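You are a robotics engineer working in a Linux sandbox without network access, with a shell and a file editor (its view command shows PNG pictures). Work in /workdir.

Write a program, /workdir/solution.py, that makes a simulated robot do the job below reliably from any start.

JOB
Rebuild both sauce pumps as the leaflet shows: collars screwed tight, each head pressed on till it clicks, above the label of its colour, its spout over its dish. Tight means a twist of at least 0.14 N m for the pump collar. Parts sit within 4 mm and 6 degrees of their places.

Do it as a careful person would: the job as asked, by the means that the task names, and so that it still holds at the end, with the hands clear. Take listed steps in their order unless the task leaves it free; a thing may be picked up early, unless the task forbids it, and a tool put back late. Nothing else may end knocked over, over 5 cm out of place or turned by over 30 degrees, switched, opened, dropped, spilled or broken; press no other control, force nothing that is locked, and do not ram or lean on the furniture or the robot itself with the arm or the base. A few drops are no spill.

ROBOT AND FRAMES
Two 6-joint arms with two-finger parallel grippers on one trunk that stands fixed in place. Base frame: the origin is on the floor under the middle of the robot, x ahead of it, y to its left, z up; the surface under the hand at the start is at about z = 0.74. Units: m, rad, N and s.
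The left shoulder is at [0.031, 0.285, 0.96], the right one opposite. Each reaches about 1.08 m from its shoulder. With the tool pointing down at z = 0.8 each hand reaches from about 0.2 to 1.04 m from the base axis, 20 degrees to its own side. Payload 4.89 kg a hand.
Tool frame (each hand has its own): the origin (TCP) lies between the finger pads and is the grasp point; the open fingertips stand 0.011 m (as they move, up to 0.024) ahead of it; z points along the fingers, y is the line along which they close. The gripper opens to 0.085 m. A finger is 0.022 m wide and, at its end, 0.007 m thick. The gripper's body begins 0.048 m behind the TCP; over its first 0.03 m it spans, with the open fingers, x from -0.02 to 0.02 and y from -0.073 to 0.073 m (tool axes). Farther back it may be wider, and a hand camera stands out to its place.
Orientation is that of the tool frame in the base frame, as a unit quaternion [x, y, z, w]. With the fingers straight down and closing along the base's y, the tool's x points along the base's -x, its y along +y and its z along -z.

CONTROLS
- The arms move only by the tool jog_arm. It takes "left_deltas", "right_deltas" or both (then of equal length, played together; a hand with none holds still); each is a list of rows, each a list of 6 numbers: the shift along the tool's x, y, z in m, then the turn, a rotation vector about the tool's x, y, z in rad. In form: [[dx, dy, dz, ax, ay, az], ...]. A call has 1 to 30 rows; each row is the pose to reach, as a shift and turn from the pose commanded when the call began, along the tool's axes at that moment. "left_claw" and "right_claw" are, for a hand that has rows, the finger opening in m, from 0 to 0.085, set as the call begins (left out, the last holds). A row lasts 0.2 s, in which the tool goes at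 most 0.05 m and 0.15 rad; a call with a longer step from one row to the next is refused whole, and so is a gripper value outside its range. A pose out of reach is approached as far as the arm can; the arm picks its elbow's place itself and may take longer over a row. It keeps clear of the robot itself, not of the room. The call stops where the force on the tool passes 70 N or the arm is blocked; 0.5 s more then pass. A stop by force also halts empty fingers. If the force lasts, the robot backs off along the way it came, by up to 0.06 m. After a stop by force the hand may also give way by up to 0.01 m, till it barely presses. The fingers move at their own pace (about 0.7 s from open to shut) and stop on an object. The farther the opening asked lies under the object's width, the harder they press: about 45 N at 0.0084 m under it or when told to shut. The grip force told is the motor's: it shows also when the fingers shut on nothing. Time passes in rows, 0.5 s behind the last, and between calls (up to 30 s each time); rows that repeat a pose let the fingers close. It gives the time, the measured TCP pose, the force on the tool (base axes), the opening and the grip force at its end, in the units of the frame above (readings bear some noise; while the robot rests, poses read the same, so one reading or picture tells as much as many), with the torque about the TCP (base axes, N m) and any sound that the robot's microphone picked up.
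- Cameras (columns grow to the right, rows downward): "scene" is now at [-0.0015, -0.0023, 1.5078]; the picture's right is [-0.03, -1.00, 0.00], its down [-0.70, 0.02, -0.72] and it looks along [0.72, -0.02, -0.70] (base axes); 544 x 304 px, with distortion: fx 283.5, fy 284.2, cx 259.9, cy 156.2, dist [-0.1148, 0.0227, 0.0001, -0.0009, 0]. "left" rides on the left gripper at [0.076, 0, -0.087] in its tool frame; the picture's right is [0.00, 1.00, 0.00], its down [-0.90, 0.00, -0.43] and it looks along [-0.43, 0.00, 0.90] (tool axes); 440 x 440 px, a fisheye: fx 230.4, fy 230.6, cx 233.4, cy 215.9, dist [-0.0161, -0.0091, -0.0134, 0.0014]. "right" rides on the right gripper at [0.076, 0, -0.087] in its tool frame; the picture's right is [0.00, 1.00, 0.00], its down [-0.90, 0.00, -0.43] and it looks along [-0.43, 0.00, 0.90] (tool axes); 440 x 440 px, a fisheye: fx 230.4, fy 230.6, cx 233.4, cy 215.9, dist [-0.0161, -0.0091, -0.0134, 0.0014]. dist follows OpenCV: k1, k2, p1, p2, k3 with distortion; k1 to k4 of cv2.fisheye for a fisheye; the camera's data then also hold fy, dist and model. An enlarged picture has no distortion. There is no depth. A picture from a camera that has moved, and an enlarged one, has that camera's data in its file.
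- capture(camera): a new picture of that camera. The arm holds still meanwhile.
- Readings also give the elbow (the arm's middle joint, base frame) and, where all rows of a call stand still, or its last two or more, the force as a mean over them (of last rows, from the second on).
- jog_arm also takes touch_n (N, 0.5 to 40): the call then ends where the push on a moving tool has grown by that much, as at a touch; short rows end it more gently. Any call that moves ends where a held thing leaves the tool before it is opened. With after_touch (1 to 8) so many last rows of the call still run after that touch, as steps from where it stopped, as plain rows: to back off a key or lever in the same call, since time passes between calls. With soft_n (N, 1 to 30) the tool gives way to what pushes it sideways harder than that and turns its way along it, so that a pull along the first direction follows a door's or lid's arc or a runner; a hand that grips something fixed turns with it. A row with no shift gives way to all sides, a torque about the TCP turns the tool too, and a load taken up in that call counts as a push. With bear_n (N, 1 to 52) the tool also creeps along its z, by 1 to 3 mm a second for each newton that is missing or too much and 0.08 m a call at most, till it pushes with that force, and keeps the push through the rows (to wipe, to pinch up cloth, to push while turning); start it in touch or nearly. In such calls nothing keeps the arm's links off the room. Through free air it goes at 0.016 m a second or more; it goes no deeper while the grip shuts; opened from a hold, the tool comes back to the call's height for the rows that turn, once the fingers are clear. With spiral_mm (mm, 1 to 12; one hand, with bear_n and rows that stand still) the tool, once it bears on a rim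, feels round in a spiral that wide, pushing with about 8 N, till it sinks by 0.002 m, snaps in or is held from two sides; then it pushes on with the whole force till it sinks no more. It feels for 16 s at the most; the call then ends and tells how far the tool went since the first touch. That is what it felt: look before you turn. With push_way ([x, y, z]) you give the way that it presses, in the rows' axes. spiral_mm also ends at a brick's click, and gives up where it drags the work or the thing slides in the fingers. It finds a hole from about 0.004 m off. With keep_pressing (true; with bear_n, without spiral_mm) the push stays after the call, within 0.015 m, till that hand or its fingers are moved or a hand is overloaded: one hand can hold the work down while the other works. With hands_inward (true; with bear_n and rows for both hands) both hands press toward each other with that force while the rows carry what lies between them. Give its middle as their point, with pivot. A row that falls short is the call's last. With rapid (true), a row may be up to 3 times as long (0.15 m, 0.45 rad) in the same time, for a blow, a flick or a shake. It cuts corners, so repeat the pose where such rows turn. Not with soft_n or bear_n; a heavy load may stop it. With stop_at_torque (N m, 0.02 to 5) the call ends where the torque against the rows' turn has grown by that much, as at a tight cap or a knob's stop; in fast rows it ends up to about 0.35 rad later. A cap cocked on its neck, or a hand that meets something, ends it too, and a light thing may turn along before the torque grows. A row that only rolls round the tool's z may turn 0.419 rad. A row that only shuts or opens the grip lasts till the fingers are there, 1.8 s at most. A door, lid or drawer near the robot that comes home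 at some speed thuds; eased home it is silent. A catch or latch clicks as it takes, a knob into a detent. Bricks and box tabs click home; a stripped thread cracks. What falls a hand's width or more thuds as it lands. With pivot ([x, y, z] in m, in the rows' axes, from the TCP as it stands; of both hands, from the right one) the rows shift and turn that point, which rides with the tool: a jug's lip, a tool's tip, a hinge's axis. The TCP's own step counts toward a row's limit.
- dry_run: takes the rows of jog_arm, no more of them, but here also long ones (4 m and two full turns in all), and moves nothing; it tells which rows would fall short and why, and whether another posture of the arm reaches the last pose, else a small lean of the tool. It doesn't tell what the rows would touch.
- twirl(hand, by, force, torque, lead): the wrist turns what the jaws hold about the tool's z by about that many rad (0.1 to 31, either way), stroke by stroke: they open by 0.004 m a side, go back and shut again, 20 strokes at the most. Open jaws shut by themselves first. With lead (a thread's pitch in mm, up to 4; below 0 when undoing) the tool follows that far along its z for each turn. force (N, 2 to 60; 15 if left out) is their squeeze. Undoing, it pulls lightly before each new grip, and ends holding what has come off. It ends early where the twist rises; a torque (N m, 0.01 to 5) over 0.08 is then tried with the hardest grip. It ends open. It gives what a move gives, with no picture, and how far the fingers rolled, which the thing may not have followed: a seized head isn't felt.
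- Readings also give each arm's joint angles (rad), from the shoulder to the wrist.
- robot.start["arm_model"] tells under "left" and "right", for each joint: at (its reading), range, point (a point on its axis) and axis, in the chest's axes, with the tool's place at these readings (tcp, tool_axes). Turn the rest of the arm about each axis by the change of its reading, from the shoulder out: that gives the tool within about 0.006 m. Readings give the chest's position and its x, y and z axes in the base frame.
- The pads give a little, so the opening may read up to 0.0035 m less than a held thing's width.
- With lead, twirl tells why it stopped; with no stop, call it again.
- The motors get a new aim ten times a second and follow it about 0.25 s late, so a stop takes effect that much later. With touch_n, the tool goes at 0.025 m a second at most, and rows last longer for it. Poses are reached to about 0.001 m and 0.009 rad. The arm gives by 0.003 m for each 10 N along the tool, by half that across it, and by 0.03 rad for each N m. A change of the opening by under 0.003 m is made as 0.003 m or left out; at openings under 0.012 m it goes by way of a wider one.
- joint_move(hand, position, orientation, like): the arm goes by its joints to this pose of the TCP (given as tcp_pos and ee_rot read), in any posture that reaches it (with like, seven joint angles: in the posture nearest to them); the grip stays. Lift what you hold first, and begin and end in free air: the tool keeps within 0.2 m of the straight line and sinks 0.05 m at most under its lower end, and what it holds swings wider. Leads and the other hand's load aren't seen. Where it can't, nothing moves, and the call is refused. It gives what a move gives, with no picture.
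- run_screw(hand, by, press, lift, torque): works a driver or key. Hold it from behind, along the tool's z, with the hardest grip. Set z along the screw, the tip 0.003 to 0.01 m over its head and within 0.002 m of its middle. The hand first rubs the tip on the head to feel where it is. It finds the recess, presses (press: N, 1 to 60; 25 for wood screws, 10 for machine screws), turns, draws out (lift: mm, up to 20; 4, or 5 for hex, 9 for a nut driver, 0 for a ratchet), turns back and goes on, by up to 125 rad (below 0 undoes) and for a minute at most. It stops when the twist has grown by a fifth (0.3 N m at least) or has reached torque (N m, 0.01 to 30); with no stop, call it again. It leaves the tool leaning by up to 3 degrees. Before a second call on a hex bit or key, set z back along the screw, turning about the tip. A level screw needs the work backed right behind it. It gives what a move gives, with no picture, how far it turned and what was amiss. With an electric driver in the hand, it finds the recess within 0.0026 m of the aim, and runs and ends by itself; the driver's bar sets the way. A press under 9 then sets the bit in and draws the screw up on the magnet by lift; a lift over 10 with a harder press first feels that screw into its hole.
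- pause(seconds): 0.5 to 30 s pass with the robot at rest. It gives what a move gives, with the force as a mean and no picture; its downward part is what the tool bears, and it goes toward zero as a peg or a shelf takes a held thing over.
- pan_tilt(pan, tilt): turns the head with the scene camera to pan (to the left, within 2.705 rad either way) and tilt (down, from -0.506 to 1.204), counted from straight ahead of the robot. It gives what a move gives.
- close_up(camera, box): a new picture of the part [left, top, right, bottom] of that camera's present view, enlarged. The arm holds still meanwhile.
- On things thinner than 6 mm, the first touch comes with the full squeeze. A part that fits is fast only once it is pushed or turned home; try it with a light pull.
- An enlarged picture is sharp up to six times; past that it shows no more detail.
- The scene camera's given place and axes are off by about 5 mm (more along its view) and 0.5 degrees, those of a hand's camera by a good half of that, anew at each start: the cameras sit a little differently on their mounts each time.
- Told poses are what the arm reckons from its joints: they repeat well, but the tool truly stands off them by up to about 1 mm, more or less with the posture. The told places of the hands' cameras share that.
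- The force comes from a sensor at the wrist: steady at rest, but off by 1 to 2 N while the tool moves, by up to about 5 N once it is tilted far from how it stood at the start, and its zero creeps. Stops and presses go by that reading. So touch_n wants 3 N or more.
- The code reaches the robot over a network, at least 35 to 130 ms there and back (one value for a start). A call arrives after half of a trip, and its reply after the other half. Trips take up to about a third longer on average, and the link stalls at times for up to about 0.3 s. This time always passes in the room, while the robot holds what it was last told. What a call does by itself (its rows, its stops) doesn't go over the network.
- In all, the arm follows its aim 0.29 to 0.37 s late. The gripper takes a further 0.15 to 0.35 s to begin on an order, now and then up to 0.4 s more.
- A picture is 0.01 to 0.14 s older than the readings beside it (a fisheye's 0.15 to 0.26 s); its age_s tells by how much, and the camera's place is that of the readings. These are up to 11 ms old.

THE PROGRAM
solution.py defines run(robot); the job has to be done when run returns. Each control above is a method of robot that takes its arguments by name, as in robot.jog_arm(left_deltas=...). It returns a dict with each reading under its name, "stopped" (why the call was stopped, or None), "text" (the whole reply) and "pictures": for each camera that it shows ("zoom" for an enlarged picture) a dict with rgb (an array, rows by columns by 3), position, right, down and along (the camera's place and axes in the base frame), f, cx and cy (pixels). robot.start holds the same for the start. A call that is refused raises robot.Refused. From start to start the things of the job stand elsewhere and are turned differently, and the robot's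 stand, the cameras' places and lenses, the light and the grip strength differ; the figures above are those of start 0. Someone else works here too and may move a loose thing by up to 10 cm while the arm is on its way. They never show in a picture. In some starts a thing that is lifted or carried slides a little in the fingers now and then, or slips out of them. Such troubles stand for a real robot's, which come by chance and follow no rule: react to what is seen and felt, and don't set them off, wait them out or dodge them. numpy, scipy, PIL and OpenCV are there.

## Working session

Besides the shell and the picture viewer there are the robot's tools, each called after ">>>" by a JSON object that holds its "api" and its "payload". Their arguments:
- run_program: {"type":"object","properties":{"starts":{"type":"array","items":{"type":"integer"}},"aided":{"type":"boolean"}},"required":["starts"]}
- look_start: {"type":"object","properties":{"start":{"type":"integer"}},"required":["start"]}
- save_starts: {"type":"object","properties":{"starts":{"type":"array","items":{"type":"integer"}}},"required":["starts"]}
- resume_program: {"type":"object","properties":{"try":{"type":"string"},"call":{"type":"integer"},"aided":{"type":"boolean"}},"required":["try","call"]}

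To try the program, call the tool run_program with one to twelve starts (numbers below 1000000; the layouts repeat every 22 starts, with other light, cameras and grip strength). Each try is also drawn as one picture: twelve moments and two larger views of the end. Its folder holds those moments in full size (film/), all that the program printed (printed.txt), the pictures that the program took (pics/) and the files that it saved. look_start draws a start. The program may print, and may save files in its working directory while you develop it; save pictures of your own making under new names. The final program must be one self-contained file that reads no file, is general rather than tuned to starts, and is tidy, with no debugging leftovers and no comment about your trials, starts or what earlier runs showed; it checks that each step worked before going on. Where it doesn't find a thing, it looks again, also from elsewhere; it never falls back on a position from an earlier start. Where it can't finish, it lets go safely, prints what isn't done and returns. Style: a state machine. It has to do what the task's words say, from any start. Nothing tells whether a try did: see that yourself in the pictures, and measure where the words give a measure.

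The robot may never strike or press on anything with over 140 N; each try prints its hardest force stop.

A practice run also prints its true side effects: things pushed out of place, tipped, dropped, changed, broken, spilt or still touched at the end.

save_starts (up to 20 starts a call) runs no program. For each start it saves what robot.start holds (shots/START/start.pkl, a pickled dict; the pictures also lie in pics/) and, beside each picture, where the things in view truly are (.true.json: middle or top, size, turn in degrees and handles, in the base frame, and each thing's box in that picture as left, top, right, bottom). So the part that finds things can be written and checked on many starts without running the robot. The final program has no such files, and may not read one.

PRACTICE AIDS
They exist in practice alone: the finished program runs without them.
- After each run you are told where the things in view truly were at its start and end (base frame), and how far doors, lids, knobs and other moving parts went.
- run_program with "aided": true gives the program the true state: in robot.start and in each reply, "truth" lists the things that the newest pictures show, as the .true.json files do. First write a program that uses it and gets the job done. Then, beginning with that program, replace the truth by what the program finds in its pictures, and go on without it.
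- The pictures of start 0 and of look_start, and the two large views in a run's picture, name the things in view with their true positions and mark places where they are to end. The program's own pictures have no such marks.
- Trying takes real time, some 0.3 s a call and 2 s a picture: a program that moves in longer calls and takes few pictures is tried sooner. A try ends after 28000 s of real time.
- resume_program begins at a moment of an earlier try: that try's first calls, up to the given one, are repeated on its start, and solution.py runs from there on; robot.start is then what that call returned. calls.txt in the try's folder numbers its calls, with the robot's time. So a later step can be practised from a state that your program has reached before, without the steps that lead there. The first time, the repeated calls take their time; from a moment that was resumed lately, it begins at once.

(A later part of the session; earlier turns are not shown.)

```bash
cd /workdir && cat src/d_vision.py src/e_kinds.py
```

```text
# ---------------------------------------------------------------------------------------------
# Fitting a shape's edges to pictures
# ---------------------------------------------------------------------------------------------

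class View:
    """An enlarged picture with its camera pose and the solids that stand in its way."""

    def __init__(self, picture, camera, blockers=NOTHING):
        self.image = np.log(np.asarray(picture["rgb"], np.float32) + 12)
        self.focal = picture["f"]
        self.centre = np.array([picture["cx"], picture["cy"]]) - 0.5
        self.camera, self.eye, self.blockers = camera, camera[:3, 3], blockers

    def project(self, points):
        seen = local(self.camera, points)
        return (self.centre + self.focal * seen[..., :2] / np.maximum(seen[..., 2:], 1e-3)).astype(np.float32)

    def covers(self, points, border=4):
        pixels = self.project(points)
        return ((pixels > border) & (pixels < np.array(self.image.shape[1::-1]) - 1 - border)).all(axis=-1)

    def sample(self, image, points):
        """Values of an image at a two-dimensional array of points."""
        return cv2.remap(image, self.project(points), None, cv2.INTER_LINEAR, borderMode=cv2.BORDER_REPLICATE)

    def outline(self, shape, at, around):
        """The shape's edge samples that this view shows: row numbers, points, tangents, normals."""
        centre, tangent, wire = place(at, shape.edges[:, :3]), shape.edges[:, 3:6] @ at[:3, :3].T, shape.edges[:, 6:]
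        side = np.cross(tangent, self.eye - centre)
        apart = length(side)[:, None] + 1e-9
        sine = np.clip(wire / apart, -1, 1)
        normal = (side * np.sqrt(1 - sine ** 2) + np.cross(side, tangent) * sine) / apart
        point = centre + wire * normal
        rows = np.flatnonzero(self.covers(point) & (apart[:, 0] > 0.2 * length(self.eye - centre)))
        if len(rows):
            solids = shape.solids.moved(at).grown(-0.4 * MM) + (self.blockers + around).grown(1.2 * MM)
            rows = rows[~solids.hide(self.eye, point[rows])]
        return rows, point[rows], tangent[rows], normal[rows]


PROFILE = np.linspace(-1, 1, 41)


class Evidence:
    """The picture edges found across each visible edge sample of a shape at a guessed pose."""

    def __init__(self, shape, at, views, around, reach):
        parts = [self._measure(view, *view.outline(shape, at, around), reach) for view in views]
        parts = [part for part in parts if part is not None]
        self.count = sum(len(part[0]) for part in parts)
        if self.count:
            self.rows, self.points, self.normals, self.pixel, self.offsets, self.strengths = map(np.concatenate, zip(*parts))

    @staticmethod
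    def _measure(view, rows, points, tangents, normals, reach):
        if len(rows) < 6:
            return None
        pixel = local(view.camera, points)[:, 2] / view.focal
        step = np.maximum(reach, 5 * pixel) * (PROFILE[1] - PROFILE[0])
        spread = max(1.0, 0.8 * float(np.median(step / pixel)))
        image = cv2.GaussianBlur(view.image, (0, 0), 0.7 * spread)
        across = points[:, None] + normals[:, None] * (step[:, None] * PROFILE / (PROFILE[1] - PROFILE[0]))[..., None]
        along = tangents * (1.5 * spread * pixel)[:, None]
        before, middle, after = (view.sample(image, across + k * along[:, None]) for k in (-1, 0, 1))
        slope = length(np.gradient(before + middle + after, axis=1)) / 3 * (spread * pixel / step)[:, None]
        skew = length(after - before) / 3
        left, top, right = slope[:, :-2], slope[:, 1:-1], slope[:, 2:]
        power = np.maximum(top ** 2 - 2 * skew[:, 1:-1] ** 2, 0)
        strength = np.where((top > left) & (top >= right), power / (power + 0.025 ** 2), 0) * (0.6 + 0.4 * top / (top + 0.1))
        shift = np.clip(0.5 * (right - left) / np.maximum(2 * top - left - right, 1e-9), -0.5, 0.5)
        offset = (np.arange(top.shape[1]) - top.shape[1] // 2 + shift) * step[:, None]
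        best = np.argsort(-strength, axis=1)[:, :5]
        return rows, points, normals, pixel, np.take_along_axis(offset, best, 1), np.take_along_axis(strength, best, 1)

    def levers(self, pivot):
        """How far each sample moves across its edge for a shift and turn in the pivot's axes."""
        normals = self.normals @ pivot[:3, :3]
        return np.hstack([normals, np.cross(local(pivot, self.points), normals)])

    def support(self, moves, width):
        """For each sample and picture edge, how well they meet after the samples' moves."""
        return self.strengths * np.exp(-0.5 * ((moves[..., None] - self.offsets) / width[:, None]) ** 2)


class Fit:
    """The pose near a guess at which a shape's edges match the pictures best.

    The play gives the expected error of the guess: three shifts and three turns in the axes of
    the pivot. The match is the share of the visible edges that the pictures confirm, in the
    direction where it is least. The score is that share over all edges, and lower where little
    of the shape is in view.
    """

    def __init__(self, shape, guess, views, play, pivot=None, around=NOTHING, reach=6 * MM):
        pivot = guess if pivot is None else pivot
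        play, change = np.asarray(play, float), np.zeros(6)
        random = np.random.default_rng(0)
        self.pose, self.match, self.score, self.count = guess, 0.0, 0.0, 0
        for span in (reach, reach / 2, 1.5 * MM, 1.5 * MM):
            seen = Evidence(shape, self.pose, views, around, span)
            if seen.count < 12:
                return
            moved = pivot @ pose(change[:3] * play[:3])
            levers = seen.levers(moved) * play
            step = np.zeros(6)
            if span > 2 * MM:
                step = self._explore(seen, levers, change, span, random)
            for width in span * np.array([0.2, 0.2, 0.14, 0.14, 0.1, 0.1]):
                step = self._settle(seen, levers, change, step, np.maximum(width, 0.9 * seen.pixel))
            change = change + step
            self.pose = rigid(pivot @ pose(change[:3] * play[:3], change[3:] * play[3:]) @ inverse(pivot) @ guess)
        self.count = seen.count
        width = np.maximum(0.35 * MM, 0.7 * seen.pixel)
        hits, *misses = seen.support(levers @ step + np.array([[0], [-4], [-3], [3], [4]]) * width, width).max(axis=2)
        hits -= 0.6 * np.mean(misses, axis=0)
        across = np.linalg.svd(seen.normals, full_matrices=False)[2][:2]
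        facing = (seen.normals @ across.T @ circle(1 / MM, 0, 16)[:8, :2].T) ** 4
        weakest = ((hits @ facing + 4 * hits.mean()) / (facing.sum(axis=0) + 4)).min()
        self.match = float(weakest) * min(1.0, seen.count / 30)
        self.score = float(hits.mean()) * min(1.0, seen.count / 30) * min(1.0, seen.count / (0.5 * len(shape.edges)))

    @staticmethod
    def _explore(seen, levers, change, span, random):
        """A random search that narrows round its best trials."""
        width = np.maximum(0.18 * span, seen.pixel)
        scale = np.minimum(1.2, 0.45 * span / (np.sqrt((levers ** 2).mean(axis=0)) * 1.4 + 1e-9))
        table = seen.support(PROFILE[:, None] * span, width).max(axis=2)
        best = np.zeros((1, 6))
        for shrink in (1.0, 0.4, 0.2):
            trials = np.vstack([best, best[random.integers(len(best), size=500)] + random.normal(size=(500, 6)) * scale * shrink])
            cells = np.clip(np.rint((trials @ levers.T / span + 1) * (len(PROFILE) // 2)), 0, len(PROFILE) - 1).astype(int)
            merit = table[cells, np.arange(seen.count)].mean(axis=1) - 0.004 * ((trials + change) ** 2).sum(axis=1)
            best = trials[np.argsort(-merit)[:12]]
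        return best[0]

    @staticmethod
    def _settle(seen, levers, change, step, width):
        """One round of robust least squares."""
        support = seen.support(levers @ step, width)
        total = support.sum(axis=1)
        aim = (support * seen.offsets).sum(axis=1) / (total + 1e-9)
        weight = total / (total + 0.3) * np.minimum(total, 1) / width ** 2 * min(1.0, 30 / seen.count)
        return np.linalg.solve(levers.T * weight @ levers + np.eye(6), levers.T @ (weight * aim) - change)
# ---------------------------------------------------------------------------------------------
# The things on the table
# ---------------------------------------------------------------------------------------------

TABLE = 0.74


class Kind:
    """A sort of thing: its shape, how many there are, and the ways it can rest.

    Each rest is a turn from the upright, with the period of the headings that look different.
    Each deck is a level face that parts can lie on: its middle and half its size, in millimetres.
    """

    def __init__(self, name, shape, number, period, tipped=(), facing=0.0, sway=0.02, decks=()):
        self.name, self.shape, self.number, self.period, self.sway, self.decks = name, shape, number, period, sway, decks
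        self.rests = [(lift(-shape.solids.moved(turn).bottom()) @ turn, cycle)
                      for turn, cycle in [(turn_z(facing), period), *tipped]]
        self.centre = (shape.skin.min(axis=0) + shape.skin.max(axis=0)) / 2
        self.radius = length(shape.skin - self.centre).max()


class Thing:
    def __init__(self, kind, at, score):
        self.kind, self.shape, self.pose, self.score = kind, kind.shape, at, score

    def solids(self):
        return self.shape.solids.moved(self.pose)

    def skin(self):
        return place(self.pose, self.shape.skin)

    def centre(self):
        return place(self.pose, self.kind.centre)

    def decks(self):
        """The corners of each of the thing's decks."""
        corners = np.array([(1, 1, 0), (-1, 1, 0), (-1, -1, 0), (1, -1, 0)])
        return [place(self.pose, (middle + corners * (*half, 0)) * MM) for middle, half in self.kind.decks]


def solids_of(things, near, radius):
    return sum((thing.solids() for thing in things if length(thing.centre() - near) < radius + thing.kind.radius), NOTHING)


ROUND, QUARTER, HALF, FULL = 0.0, math.pi / 2, math.pi, 2 * math.pi
HEAD_RESTS = [(turn_y(1.3), FULL), (turn_y(-1.3), FULL), (turn_y(HALF), FULL)]
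KINDS = {kind.name: kind for kind in (
    Kind("stand", STAND, 1, FULL, sway=0.003, decks=[((0, -67, 12), (112, 36)), ((0, 36, 105), (112, 67))]),
    Kind("leaflet", LEAFLET, 1, QUARTER, facing=-0.75 * math.pi, sway=0.003),
    Kind("left rack", RACKS[0], 1, FULL, sway=0.003, decks=[((0, 0, 8), (62, 102))]),
    Kind("right rack", RACKS[1], 1, FULL, sway=0.003, decks=[((0, 0, 8), (62, 102))]),
    Kind("lid", LID, 2, HALF, decks=[((0, 0, 10.8), (52, 64))]),
    Kind("red head", RED_HEAD, 1, FULL, HEAD_RESTS, sway=0.08),
    Kind("barrel", BARREL, 2, QUARTER, [(turn_y(1.54), FULL), (turn_y(HALF), QUARTER)]),
    Kind("cream head", CREAM_HEAD, 1, FULL, HEAD_RESTS, sway=0.08),
    Kind("dish", DISH, 2, ROUND, [(turn_y(HALF), ROUND)]),
    Kind("collar", COLLAR, 2, ROUND, [(turn_y(HALF), ROUND), (turn_y(QUARTER), FULL)]),
    Kind("piston", PISTON, 2, ROUND, [(turn_y(1.64), FULL)]),
    Kind("spring", SPRING, 2, ROUND, [(turn_y(QUARTER), HALF)]),
    Kind("ball", BALL, 2, ROUND, sway=0.0),
)}


def is_upright(at):
    return lean(at) < 0.6


def is_upside_down(at):
    return lean(at) > 2.3
```

```bash
cd /workdir && cat src/f_search.py && cat dev/tail.py
```

```text
# ---------------------------------------------------------------------------------------------
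# Searching the table
# ---------------------------------------------------------------------------------------------

CHANNELS = ("edge 0", "edge 45", "edge 90", "edge 135", "blue", "dark", "light", "red", "wiry", "spot", "glint")
CELL, LAYER = 2 * MM, 4 * MM
FARTHEST = 1.2
SURE = 0.46


class Overhead:
    """A view redrawn as seen straight down from its eye, with one value per channel and cell."""

    def __init__(self, view):
        corners = np.array([(u, v, view.focal) for u in (0, 440) for v in (0, 440)]) - [*view.centre, 0]
        rays = corners @ view.camera[:3, :3].T
        self.eye, self.height = view.eye, view.eye[2] - TABLE
        ground = view.eye[:2] + np.clip(rays[:, :2] / np.maximum(-rays[:, 2:], 1e-6), -1.6, 1.6) * self.height
        self.low = ground.min(axis=0)
        xs, ys = (np.arange(low, high, CELL / 2) for low, high in zip(self.low, ground.max(axis=0)))
        points = np.stack(np.broadcast_arrays(xs[:, None], ys[None], TABLE), axis=-1)
        smooth = 0.3 * CELL * view.focal / self.height
        image = view.sample(cv2.GaussianBlur(view.image, (0, 0), smooth), points)
        valid = view.covers(points) & ~self._blocked(view, points)
        warmth = image[..., 0] - image[..., 2]
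        blue = np.median(image[valid & (warmth < np.percentile(warmth[valid], 5) + 0.2)], axis=0)
        warmth, brightness = warmth - (blue[0] - blue[2]), image.mean(axis=2) - blue.mean()
        gx, gy = np.gradient(cv2.GaussianBlur(image, (0, 0), 0.7), axis=(0, 1))
        power = (gx ** 2 + gy ** 2).sum(axis=2)
        ridge = power / (cv2.dilate(power, np.ones((3, 3))) + 0.03 ** 2)
        cos, sin = (cv2.GaussianBlur(part.sum(axis=2) * ridge / (power + 1e-9), (0, 0), 1.1) * 1.8
                    for part in (gy ** 2 - gx ** 2, -2 * gx * gy))
        ground_colour = cv2.medianBlur((image * 45).astype(np.uint8), 35) / np.float32(45)
        neutral = np.minimum(ramp(warmth, 0.1, 0.28), ramp(warmth, 0.95, 0.7))
        channels = [cos, sin, -cos, -sin, ramp(warmth, 0.2, 0.1), np.minimum(neutral, ramp(brightness, 0.0, -0.2)),
                    np.minimum(neutral, ramp(brightness, -0.2, 0.05)), ramp(warmth, 0.6, 0.9),
                    ramp(cv2.GaussianBlur(np.minimum(np.sqrt(power), 0.12), (0, 0), 2.5), 0.02, 0.07),
                    ramp(length(cv2.GaussianBlur(image, (0, 0), 2) - ground_colour), 0.05, 0.2),
                    ramp(cv2.dilate(brightness - cv2.medianBlur(brightness, 5), np.ones((5, 5))), 0.04, 0.16)]
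        self.values = (np.clip(np.dstack(channels), -1, 1) * 100 * valid[..., None]).astype(np.int8)
        self.valid = valid.astype(np.int8)

    @staticmethod
    def _blocked(view, points):
        coarse = points[::6, ::6]
        hidden = view.blockers.grown(2 * MM).hide(view.eye, coarse.reshape(-1, 3)).reshape(coarse.shape[:2])
        return np.kron(hidden, np.ones((6, 6), bool))[:points.shape[0], :points.shape[1]]

    def cells(self, axis, coordinates, height):
        """Which of the coordinates, at a height over the table, fall on which rows or columns."""
        spread = (coordinates - self.eye[axis]) * self.height / max(self.height - height, 1e-3)
        index = np.rint((self.eye[axis] + spread - self.low[axis]) / (CELL / 2)).astype(int)
        inside = np.flatnonzero((index >= 0) & (index < self.valid.shape[axis]))
        return (slice(inside[0], inside[-1] + 1) if len(inside) else slice(0, 0)), index[inside]


def ramp(values, low, high):
    return np.clip((values - low) * (2 / (high - low)) - 1, -1, 1)


class Search:
    """Finds things in a set of views: templates on stacked layers propose, edge fits decide."""

    def __init__(self, views, low, high):
        self.views, self.overheads = views, [Overhead(view) for view in views]
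        self.xs, self.ys = (np.arange(a, b, CELL) for a, b in zip(low, high))
        self.layers = {}

    def layer(self, level):
        if level not in self.layers:
            total = np.zeros((len(self.xs), len(self.ys), len(CHANNELS)), np.int16)
            count = np.zeros(total.shape[:2], np.int16)
            for overhead in self.overheads:
                (rows, i), (columns, j) = overhead.cells(0, self.xs, level * LAYER), overhead.cells(1, self.ys, level * LAYER)
                total[rows, columns] += overhead.values[i][:, j]
                count[rows, columns] += overhead.valid[i][:, j]
            self.layers[level] = np.moveaxis((total / (count[..., None] + np.float32(0.2))).astype(np.int8), 2, 0).copy()
        return self.layers[level]

    def marks(self, shape, rest):
        """Points of a resting shape that show from above: colour marks, then level edges with their bearings."""
        above = View({"rgb": np.zeros((440, 440, 3)), "f": 2000, "cx": 220, "cy": 220}, lift(3.0) @ POINTING_DOWN)
        _, points, tangents, _ = above.outline(shape, rest, NOTHING)
        level = np.abs(tangents[:, 2]) < 0.4
        stride = 1 + level.sum() // 90
        coloured = [(point, CHANNELS.index(name)) for name, points in shape.colours.items() for point in place(rest, points)]
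        return coloured, points[level][::stride], np.arctan2(tangents[level, 1], tangents[level, 0])[::stride]

    def footprint(self, clouds, margin):
        """The cells that lie under any of the clouds of points, grown or shrunk by a margin."""
        mask = np.zeros((len(self.xs), len(self.ys)), np.uint8)
        for cloud in clouds:
            cells = (cloud[:, 1::-1] - (self.ys[0], self.xs[0])) / CELL
            cv2.fillConvexPoly(mask, cv2.convexHull(cells.astype(np.int32)), 1)
        return (cv2.dilate if margin > 0 else cv2.erode)(mask, np.ones((1 + 2 * round(abs(margin) / CELL),) * 2)) > 0

    def propose(self, kind, rest, period, allowed, number):
        """The best few poses for one way of resting, with their merits."""
        coloured, points, bearings = self.marks(kind.shape, rest)
        anchor, anchor_channel = coloured[0]
        stride = 2 if kind.radius > 0.075 else 1
        likely = allowed & (self.layer(round(anchor[2] / LAYER))[anchor_channel] > (-30 if period else -101))
        cells = np.argwhere(likely[::stride, ::stride]) * stride
        angles = np.linspace(0, period, max(1, round(period * kind.radius / (1.5 * CELL * stride))), endpoint=False)
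        marks = [(point, np.full(len(angles), channel), 0.3 / len(coloured)) for point, channel in coloured]
        marks += [(point, np.rint((bearing + angles) / (math.pi / 4)).astype(int) % 4, 0.7 / len(points))
                  for point, bearing in zip(points, bearings)]
        shares = 1 + len(cells) * len(angles) // 500000
        i, j, k, merit = map(np.concatenate, zip(*(self.sift(cells[share::shares], angles, anchor, marks, 4000 // shares)
                                                   for share in range(shares))))
        found = []
        while len(found) < number and len(merit):
            best = merit.argmax()
            at = pose((self.xs[i[best]], self.ys[j[best]], 0)) @ turn_z(angles[k[best]]) @ pose((*-anchor[:2], TABLE))
            found.append(Thing(kind, at @ rest, float(merit[best])))
            keep = ((np.hypot(i - i[best], j - j[best]) > 5 * stride)
                    | (np.abs(wrap(angles[k] - angles[k[best]], max(period, QUARTER))) > 0.5))
            i, j, k, merit = i[keep], j[keep], k[keep], merit[keep]
        return found

    def sift(self, cells, angles, anchor, marks, enough):
        """Try the marks one by one on all cells and angles, and drop the worse candidates on the way."""
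        i, j = np.repeat(cells.T, len(angles), axis=1)
        k, merit = np.tile(np.arange(len(angles)), len(cells)), np.zeros(len(i), np.float32)
        for done, index in enumerate(np.random.default_rng(0).permutation(len(marks)), 1):
            point, channels, weight = marks[index]
            offset = np.rint(np.exp(1j * angles) * complex(*(point - anchor)[:2]) / CELL)
            rows = np.clip(i + offset.real.astype(int)[k], 0, len(self.xs) - 1)
            columns = np.clip(j + offset.imag.astype(int)[k], 0, len(self.ys) - 1)
            merit += self.layer(round(point[2] / LAYER))[channels[k], rows, columns] * np.float32(weight / 100)
            if done % 8 == 0 and len(merit) > enough:
                keep = np.argpartition(-merit, len(merit) // 4)[:len(merit) // 4]
                i, j, k, merit = i[keep], j[keep], k[keep], merit[keep]
        return i, j, k, merit

    def table_top(self):
        """The outline of the blue table top."""
        blue = cv2.morphologyEx((self.layer(0)[CHANNELS.index("blue")] > 30).astype(np.uint8), cv2.MORPH_OPEN, np.ones((7, 7)))
        labels = cv2.connectedComponents(blue)[1]
        sizes = np.bincount(labels[labels > 0])
        cells = cv2.convexHull(np.argwhere(sizes[labels] > sizes.max() / 10).astype(np.int32))[:, 0]
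        return cells * CELL + (self.xs[0], self.ys[0])

    def proposals(self, kind, rest, period, known, number, world):
        """Likely poses for one way of resting: on the table, on a rack, and for a fallen kind on any deck or just over it."""
        fallen, overhang = kind in world.fallen, 5 * MM if is_upright(rest) else -5 * MM
        reach = self.footprint([world.top], 0.025 if is_upright(rest) else -6 * MM)
        reach &= (self.xs < (2.0 if kind.radius > 0.1 else FARTHEST))[:, None]
        large = [thing.skin() for thing in known if thing.kind.radius > 0.075 and "rack" not in thing.kind.name]
        free = reach & ~self.footprint(large, -0.008)
        racks = [deck for thing in known if "rack" in thing.kind.name for deck in thing.decks()]

        def on_level(height, allowed, decks):
            return [thing for thing in self.propose(kind, lift(height) @ rest, period, allowed, 20)
                    if inset(world.top, thing.centre()) > -overhang and fits_in(thing, known, 0.35 if fallen else 0.08)
                    and (share_on(thing, decks) > 0.05 if decks else share_on(thing, racks) < 0.7)][:2 + number]

        low = on_level(0.0, free, []) + on_level(8 * MM, free & self.footprint(racks, 0.04), racks)
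        high = [thing for other in known if fallen for deck in other.decks() for rise in (0.0, 10 * MM)
                for thing in on_level(deck[:, 2].mean() - TABLE + rise, self.footprint([deck], 0.03), [deck])[:1]]
        return low + sorted(high, key=lambda thing: -thing.score)[:4]

    def confirm(self, proposal, known, world):
        """The proposed thing after a fit to the views. A hint has no merit of its own, and may sit in a seat."""
        fallen = proposal.kind in world.fallen
        views = [view for view in self.views if view.covers(proposal.skin()[::7]).mean() > 0.3]
        fit = locate(proposal, views, known, 3 * MM, fallen=fallen)
        score = fit.score if proposal.score is None else (fit.score + proposal.score) / 2
        thing = Thing(proposal.kind, fit.pose, score + world.trust(proposal))
        return [thing] if proposal.score is None or fits_in(thing, known, 0.3 if fallen else 0.08) else []

    def find(self, kind, known, number, world):
        """Up to that many things of a kind, best first, that take no known thing's place."""
        fallen = kind in world.fallen
        hints = [Thing(kind, at, None) for at in world.hints(kind)] if fallen else []
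        candidates, found = [thing for hint in hints for thing in self.confirm(hint, known, world)], []
        for rest, period in (rest for rest in kind.rests if fallen or not is_upside_down(rest[0])):
            for proposal in self.proposals(kind, rest, period, known, number, world):
                candidates += self.confirm(proposal, known, world)
            found = []
            for thing in sorted(candidates, key=lambda thing: -thing.score):
                if len(found) < number and fits_in(thing, found, 0.08):
                    found.append(thing)
            if len(found) == number and found[-1].score > SURE and not fallen:
                break
        return found


def inset(outline, point):
    """How far a point lies inside an outline, seen from above."""
    return cv2.pointPolygonTest(outline[:, :2].astype(np.float32), (float(point[0]), float(point[1])), True)


def share_on(thing, decks):
    """How much of a thing's foot is over one of the decks."""
    skin = thing.skin()
    foot = skin[skin[:, 2] < skin[:, 2].min() + 2 * MM]
    foot = foot[::1 + len(foot) // 40]
    return max((np.mean([inset(deck, point) > -2 * MM for point in foot]) for deck in decks), default=0.0)


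def fits_in(thing, others, share):
    """Whether no more than a share of a thing would run through the others."""
    near = solids_of(others, thing.centre(), thing.kind.radius)
    return (near.distance(place(thing.pose, thing.shape.core)) < 0).mean() < share


def fit_kind(kind, guess, views, *setting):
    """The best fit from a guess. A barrel's flange and a spring's wire are tried in several turns."""
    twists = (0.0, 0.2, -0.2) if kind.name == "barrel" and abs(guess[2, 2]) > 0.8 else (0.0,)
    close = views and all(length(view.eye - guess[:3, 3]) < 0.3 for view in views)
    shapes = COILS if kind.name == "spring" and close else [kind.shape]
    fits = [Fit(shape, guess @ turn_z(twist), views, *setting) for shape in shapes for twist in twists]
    return max(fits, key=lambda fit: fit.score)


def locate(thing, views, others, play, rise=1.5 * MM, fallen=False):
    """Fit a thing that rests on something, from near its known pose. A fallen one may lean, or be the other way up."""
    kind, centre = thing.kind, thing.centre()
    on_end = abs(thing.pose[2, 2]) > 0.8
    spin = 0.0 if kind.period == ROUND and on_end else min(0.15, 1.5 * play / kind.radius)
    pivot = pose((centre[0], centre[1], thing.solids().bottom()))
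    around = solids_of([other for other in others if other is not thing], centre, kind.radius + 0.1)
    resting = (play, play, rise, kind.sway, kind.sway, spin), pivot, around, 2 * play
    leaning = (play, play, 4 * MM, 0.2, 0.2, spin), pose(centre), around, 3 * play
    fits = [(0.0, fit_kind(kind, thing.pose, views, *resting))]
    if fallen and kind.sway:
        fits.append((0.06, fit_kind(kind, thing.pose, views, *leaning)))
        if on_end and any(is_upside_down(rest) for rest, _ in kind.rests):
            fits.append((0.02, fit_kind(kind, thing.pose @ turned_about(kind.centre, turn_y(HALF)), views, *resting)))
    return max(fits, key=lambda option: option[1].score - option[0])[1]


# ===== development only: logging =====
import time as _time, pickle as _pickle, traceback as _tb
_LOG=open('log.txt','w'); _FITS=[]; _S={'t':0.0,'n':0,'pic':0,'state':'','job':None,'truth':[]}; _T0=_time.time()
def _v(a,k=1,d=1): return '['+' '.join('%.*f'%(d,x*k) for x in np.ravel(a))+']'
def _log(*a): _LOG.write(' '.join(map(str,a))+'\n'); _LOG.flush()
class _Robot:
    def __init__(s,r): s._r=r; s.start=r.start; s.Refused=r.Refused
    def __getattr__(s,name):
        def call(**kw):
            r=getattr(s._r,name)(**kw); _S['n']+=1; _S['t']=r.get('time_s',_S['t'])
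            if name=='close_up':
                _S['pic']+=1; r['pictures']['zoom']['num']=_S['n']
            if r.get('truth'):
                _S['truth']=r['truth']
                if _S['state']=='survey' and name=='close_up':
                    for t in r['truth']: _S['seen'][t['name'],tuple(np.round(t['centre'],2))]=t
            if name!='close_up':
                h=kw.get('hand') or ('left' if 'left_deltas' in kw else 'right'); o={k:v for k,v in kw.items() if 'deltas' not in k and k!='rapid'}
                extra=[l[:110] for l in r['text'].split('\n') if any(w in l for w in('heard','reach','other arm','rolled','strokes','short','since'))]
                if _S['state'] not in('survey','calibrate') or extra or r['stopped']:
                  _log('      #%d %.0fs %s %s n%d'%(_S['n'],_S['t'],name[:5],h[0],len(kw.get(h+'_deltas',[]))),o or '',_v(r[h+'_tcp_pos'],1000),'F',_v(r[h+'_contact_force']),'T',_v(r[h+'_wrist_torque'],1,2),'w%.1f'%(r[h+'_grip_width']*1000),(r['stopped'] or '')[:60],extra or '')
            return r
        return call
_vi=View.__init__
def _vinit(s,picture,*a,**k): _vi(s,picture,*a,**k); s.num=picture.get('num'); s.rgb=picture['rgb']
View.__init__=_vinit
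_NAMES={id(k.shape):n for n,k in KINDS.items()}; _NAMES[id(OPEN_PADS)]='pads'; _NAMES.update({id(c):'spring' for c in COILS})
_TN={'dish':'drip dish','lid':'pump lid','barrel':'pump barrel','ball':'valve ball','spring':'pump spring','piston':'pump piston','collar':'pump collar','red head':'red pump head','cream head':'cream pump head','stand':'twin pump stand'}
_TC={'dish':(0,0,8.5),'lid':(0,0,13),'barrel':(0,0,61),'ball':(0,0,8),'spring':(0,0,25),'piston':(0,0,44.5),'collar':(0,0,8.5),'red head':(0,-42,23),'cream head':(0,-42,23),'stand':(0,0,52.5)}
_PICS={}
_OPT=eval('''@OPT@''')
_fi=Fit.__init__
def _finit(s,shape,guess,views,play,pivot=None,around=NOTHING,reach=6*MM):
    _fi(s,shape,guess,views,play,pivot,around,reach)
    if _S['state']=='survey' : return
    n=_NAMES[id(shape)]; pv=guess if pivot is None else pivot; d=inverse(pv)@s.pose@inverse(guess)@pv; e=''
    if n in _TN:
        c=place(s.pose,np.array(_TC[n])*MM); T=[t for t in _S['truth'] if t['name']==_TN[n]]
        if T:
            t=min(T,key=lambda t:length(c-t['centre'])); e='err'+_v(c-t['centre'],1000)+' yaw %.1f/%s tilt %.1f/%s'%(math.degrees(heading(s.pose)),t['yaw'],math.degrees(lean(s.pose)),t.get('tilt',0))
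    _log('    fit%d %s %s m%.2f n%d'%(len(_FITS),n,[v.num for v in views],s.match,s.count),'d',_v(d[:3,3],1000),_v(rotation_vector(d),57.3),'at',_v(s.pose[:3,3]-(0,0,TABLE),1000),e)
    for v in views:
        if v.num not in _PICS: _PICS[v.num]=cv2.imencode('.png',np.asarray(v.rgb,np.uint8))[1]
    _FITS.append(dict(name=n,state=_S['state'],guess=guess,play=play,pivot=pivot,around=vars(around),reach=reach,pose=s.pose,match=s.match,count=s.count,
        views=[dict(num=v.num,f=v.focal,centre=v.centre,camera=v.camera,blockers=vars(v.blockers)) for v in views],truth=_S['truth']))
Fit.__init__=_finit
def _wrapstate(name):
    f=getattr(Job,name)
    def g(s):
        _S['state']=name; p=s.plan; _S['seen']={} if name=='survey' else _S.get('seen')
        _log('%s %.0fs (real %.0f)'%(name.upper(),_S['t'],_time.time()-_T0), '' if not p or name not in('approach','recover') else '%s %s pitch %.0f at %s -> %s %s cost %.2f'%(p.thing.kind.name,p.hand,math.degrees(p.grasp.pitch),_v(p.thing.pose[:3,3],1000,0),p.seat,_v(p.goal[:3,3],1000,0),p.cost))
        try: r=f(s)
        except Exception as e: _log('  !! TROUBLE',repr(e)); raise
        if name=='tighten' and _OPT.get('strip'):
            h=s.hand; h.move(h.tool@lift(.05))
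            for tq in (.3,.4,.55,.75,1.0): h.read(s.robot.twirl(hand=h.name,by=3.0,force=15.0,torque=tq,lead=3.0))
            h.move(backed(h.tool))
        if name=='survey':
            mine=[(_TN[t.kind.name],place(t.pose,np.array(_TC[t.kind.name])*MM),t) for t in s.world.things if t.kind.name in _TN]
            true=[t for t in _S['seen'].values() if t['name'] in _TN.values()]
            same=lambda m,t: m[0]==t['name'] and length(m[1]-t['centre'])<.012
            _log('  found:','; '.join('%s %s %.2f%s'%(m[2].kind.name,_v(m[1],1000,0),m[2].score,' FALSE' if true and not any(same(m,t) for t in true) else ' lying') for m in mine if m[2] not in s.world.seated() and (lean(m[2].pose)>.5 or true and not any(same(m,t) for t in true))),
                 '| true:','; '.join('%s %s tilt %s%s'%(t['name'],_v(t['centre'],1000,0),t.get('tilt',0),'' if any(same(m,t) for m in mine) else ' MISSED') for t in true if t.get('tilt',0)>8 or not any(same(m,t) for m in mine)))
            _S.setdefault('truths',[]).append(true)
            _S.setdefault('worlds',[]).append(([(t.kind.name,t.pose,t.score) for t in s.world.things],s.world.top))
        return r
    setattr(Job,name,g)
for _s in State:
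    if _s is not State.DONE: _wrapstate(_s.name.lower())
_sinit=Search.__init__
def _search_init(s,views,*a):
    _S.setdefault('surveys',[]).append([dict(num=v.num,f=v.focal,centre=v.centre,camera=v.camera,blockers=vars(v.blockers)) for v in views])
    for v in views: _PICS[v.num]=cv2.imencode('.png',np.asarray(v.rgb,np.uint8))[1]
    _sinit(s,views,*a)
Search.__init__=_search_init
import random as _random
_mv=Hand.move
def _move(s,*corners):
    job=_S['job']
    at_lift=_S['state']=='grip'; far=length(corners[-1][:3,3]-s.tool[:3,3])>.1
    if job.taken and s is job.hand and any(k in job.plan.thing.kind.name for k in _OPT.get('kinds',('',))) and _S.get('drops',0)<_OPT.get('most',6) and _random.random()<(_OPT.get('lift',0) if at_lift else _OPT.get('drop',0) if far and _S['state'] in('carry','aim') else 0):
        path=s.path(corners); k=len(path) if at_lift else _random.randrange(len(path)); _S['drops']=_S.get('drops',0)+1
        if k>2: jog({s:path[:k-2]})
        jog({s:path[max(0,k-2):k+2]},**{s.name+'_claw':job.plan.grasp.opening})
        _log('  DROP',job.plan.thing.kind.name,_v(job.held_pose()[:3,3]-(0,0,TABLE),1000,0),'stand-rel',_v(local(job.world.stand.pose,job.held_pose()[:3,3]),1000,0))
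        s.set_opening(0.0)
        raise Trouble('drop '+job.plan.thing.kind.name)
    return _mv(s,*corners)
Hand.move=_move
def _complain(s,t): _log('  ?? SETBACK',t); _S.setdefault('said',[]).append(str(t)[:44].replace('the ','')); s.troubles+=1
Job.complain=_complain
import builtins as _b
def print(*a): _b.print(*[str(x)[:110] for x in a]) if not str(a[0]).startswith('Traceback') else _b.print(*a)
def run(robot):
    try: _S['job']=Job(_Robot(robot)); _S['job'].run()
    except Exception: _log(_tb.format_exc()); _b.print(_tb.format_exc()[-700:])
    _b.print('; '.join(k+('' if n==1 else ' x%d'%n) for k,n in ((k,len(list(g))) for k,g in itertools.groupby(_S.get('said',[])))))
    print('sim %.0f s, real %.0f s, %d calls, %d pics'%(_S['t'],_time.time()-_T0,_S['n'],_S['pic']))
    _pickle.dump(dict(fits=_FITS,pics=_PICS,surveys=_S.get('surveys'),worlds=_S.get('worlds'),truths=_S.get('truths')),open('fits.pkl','wb'))
```

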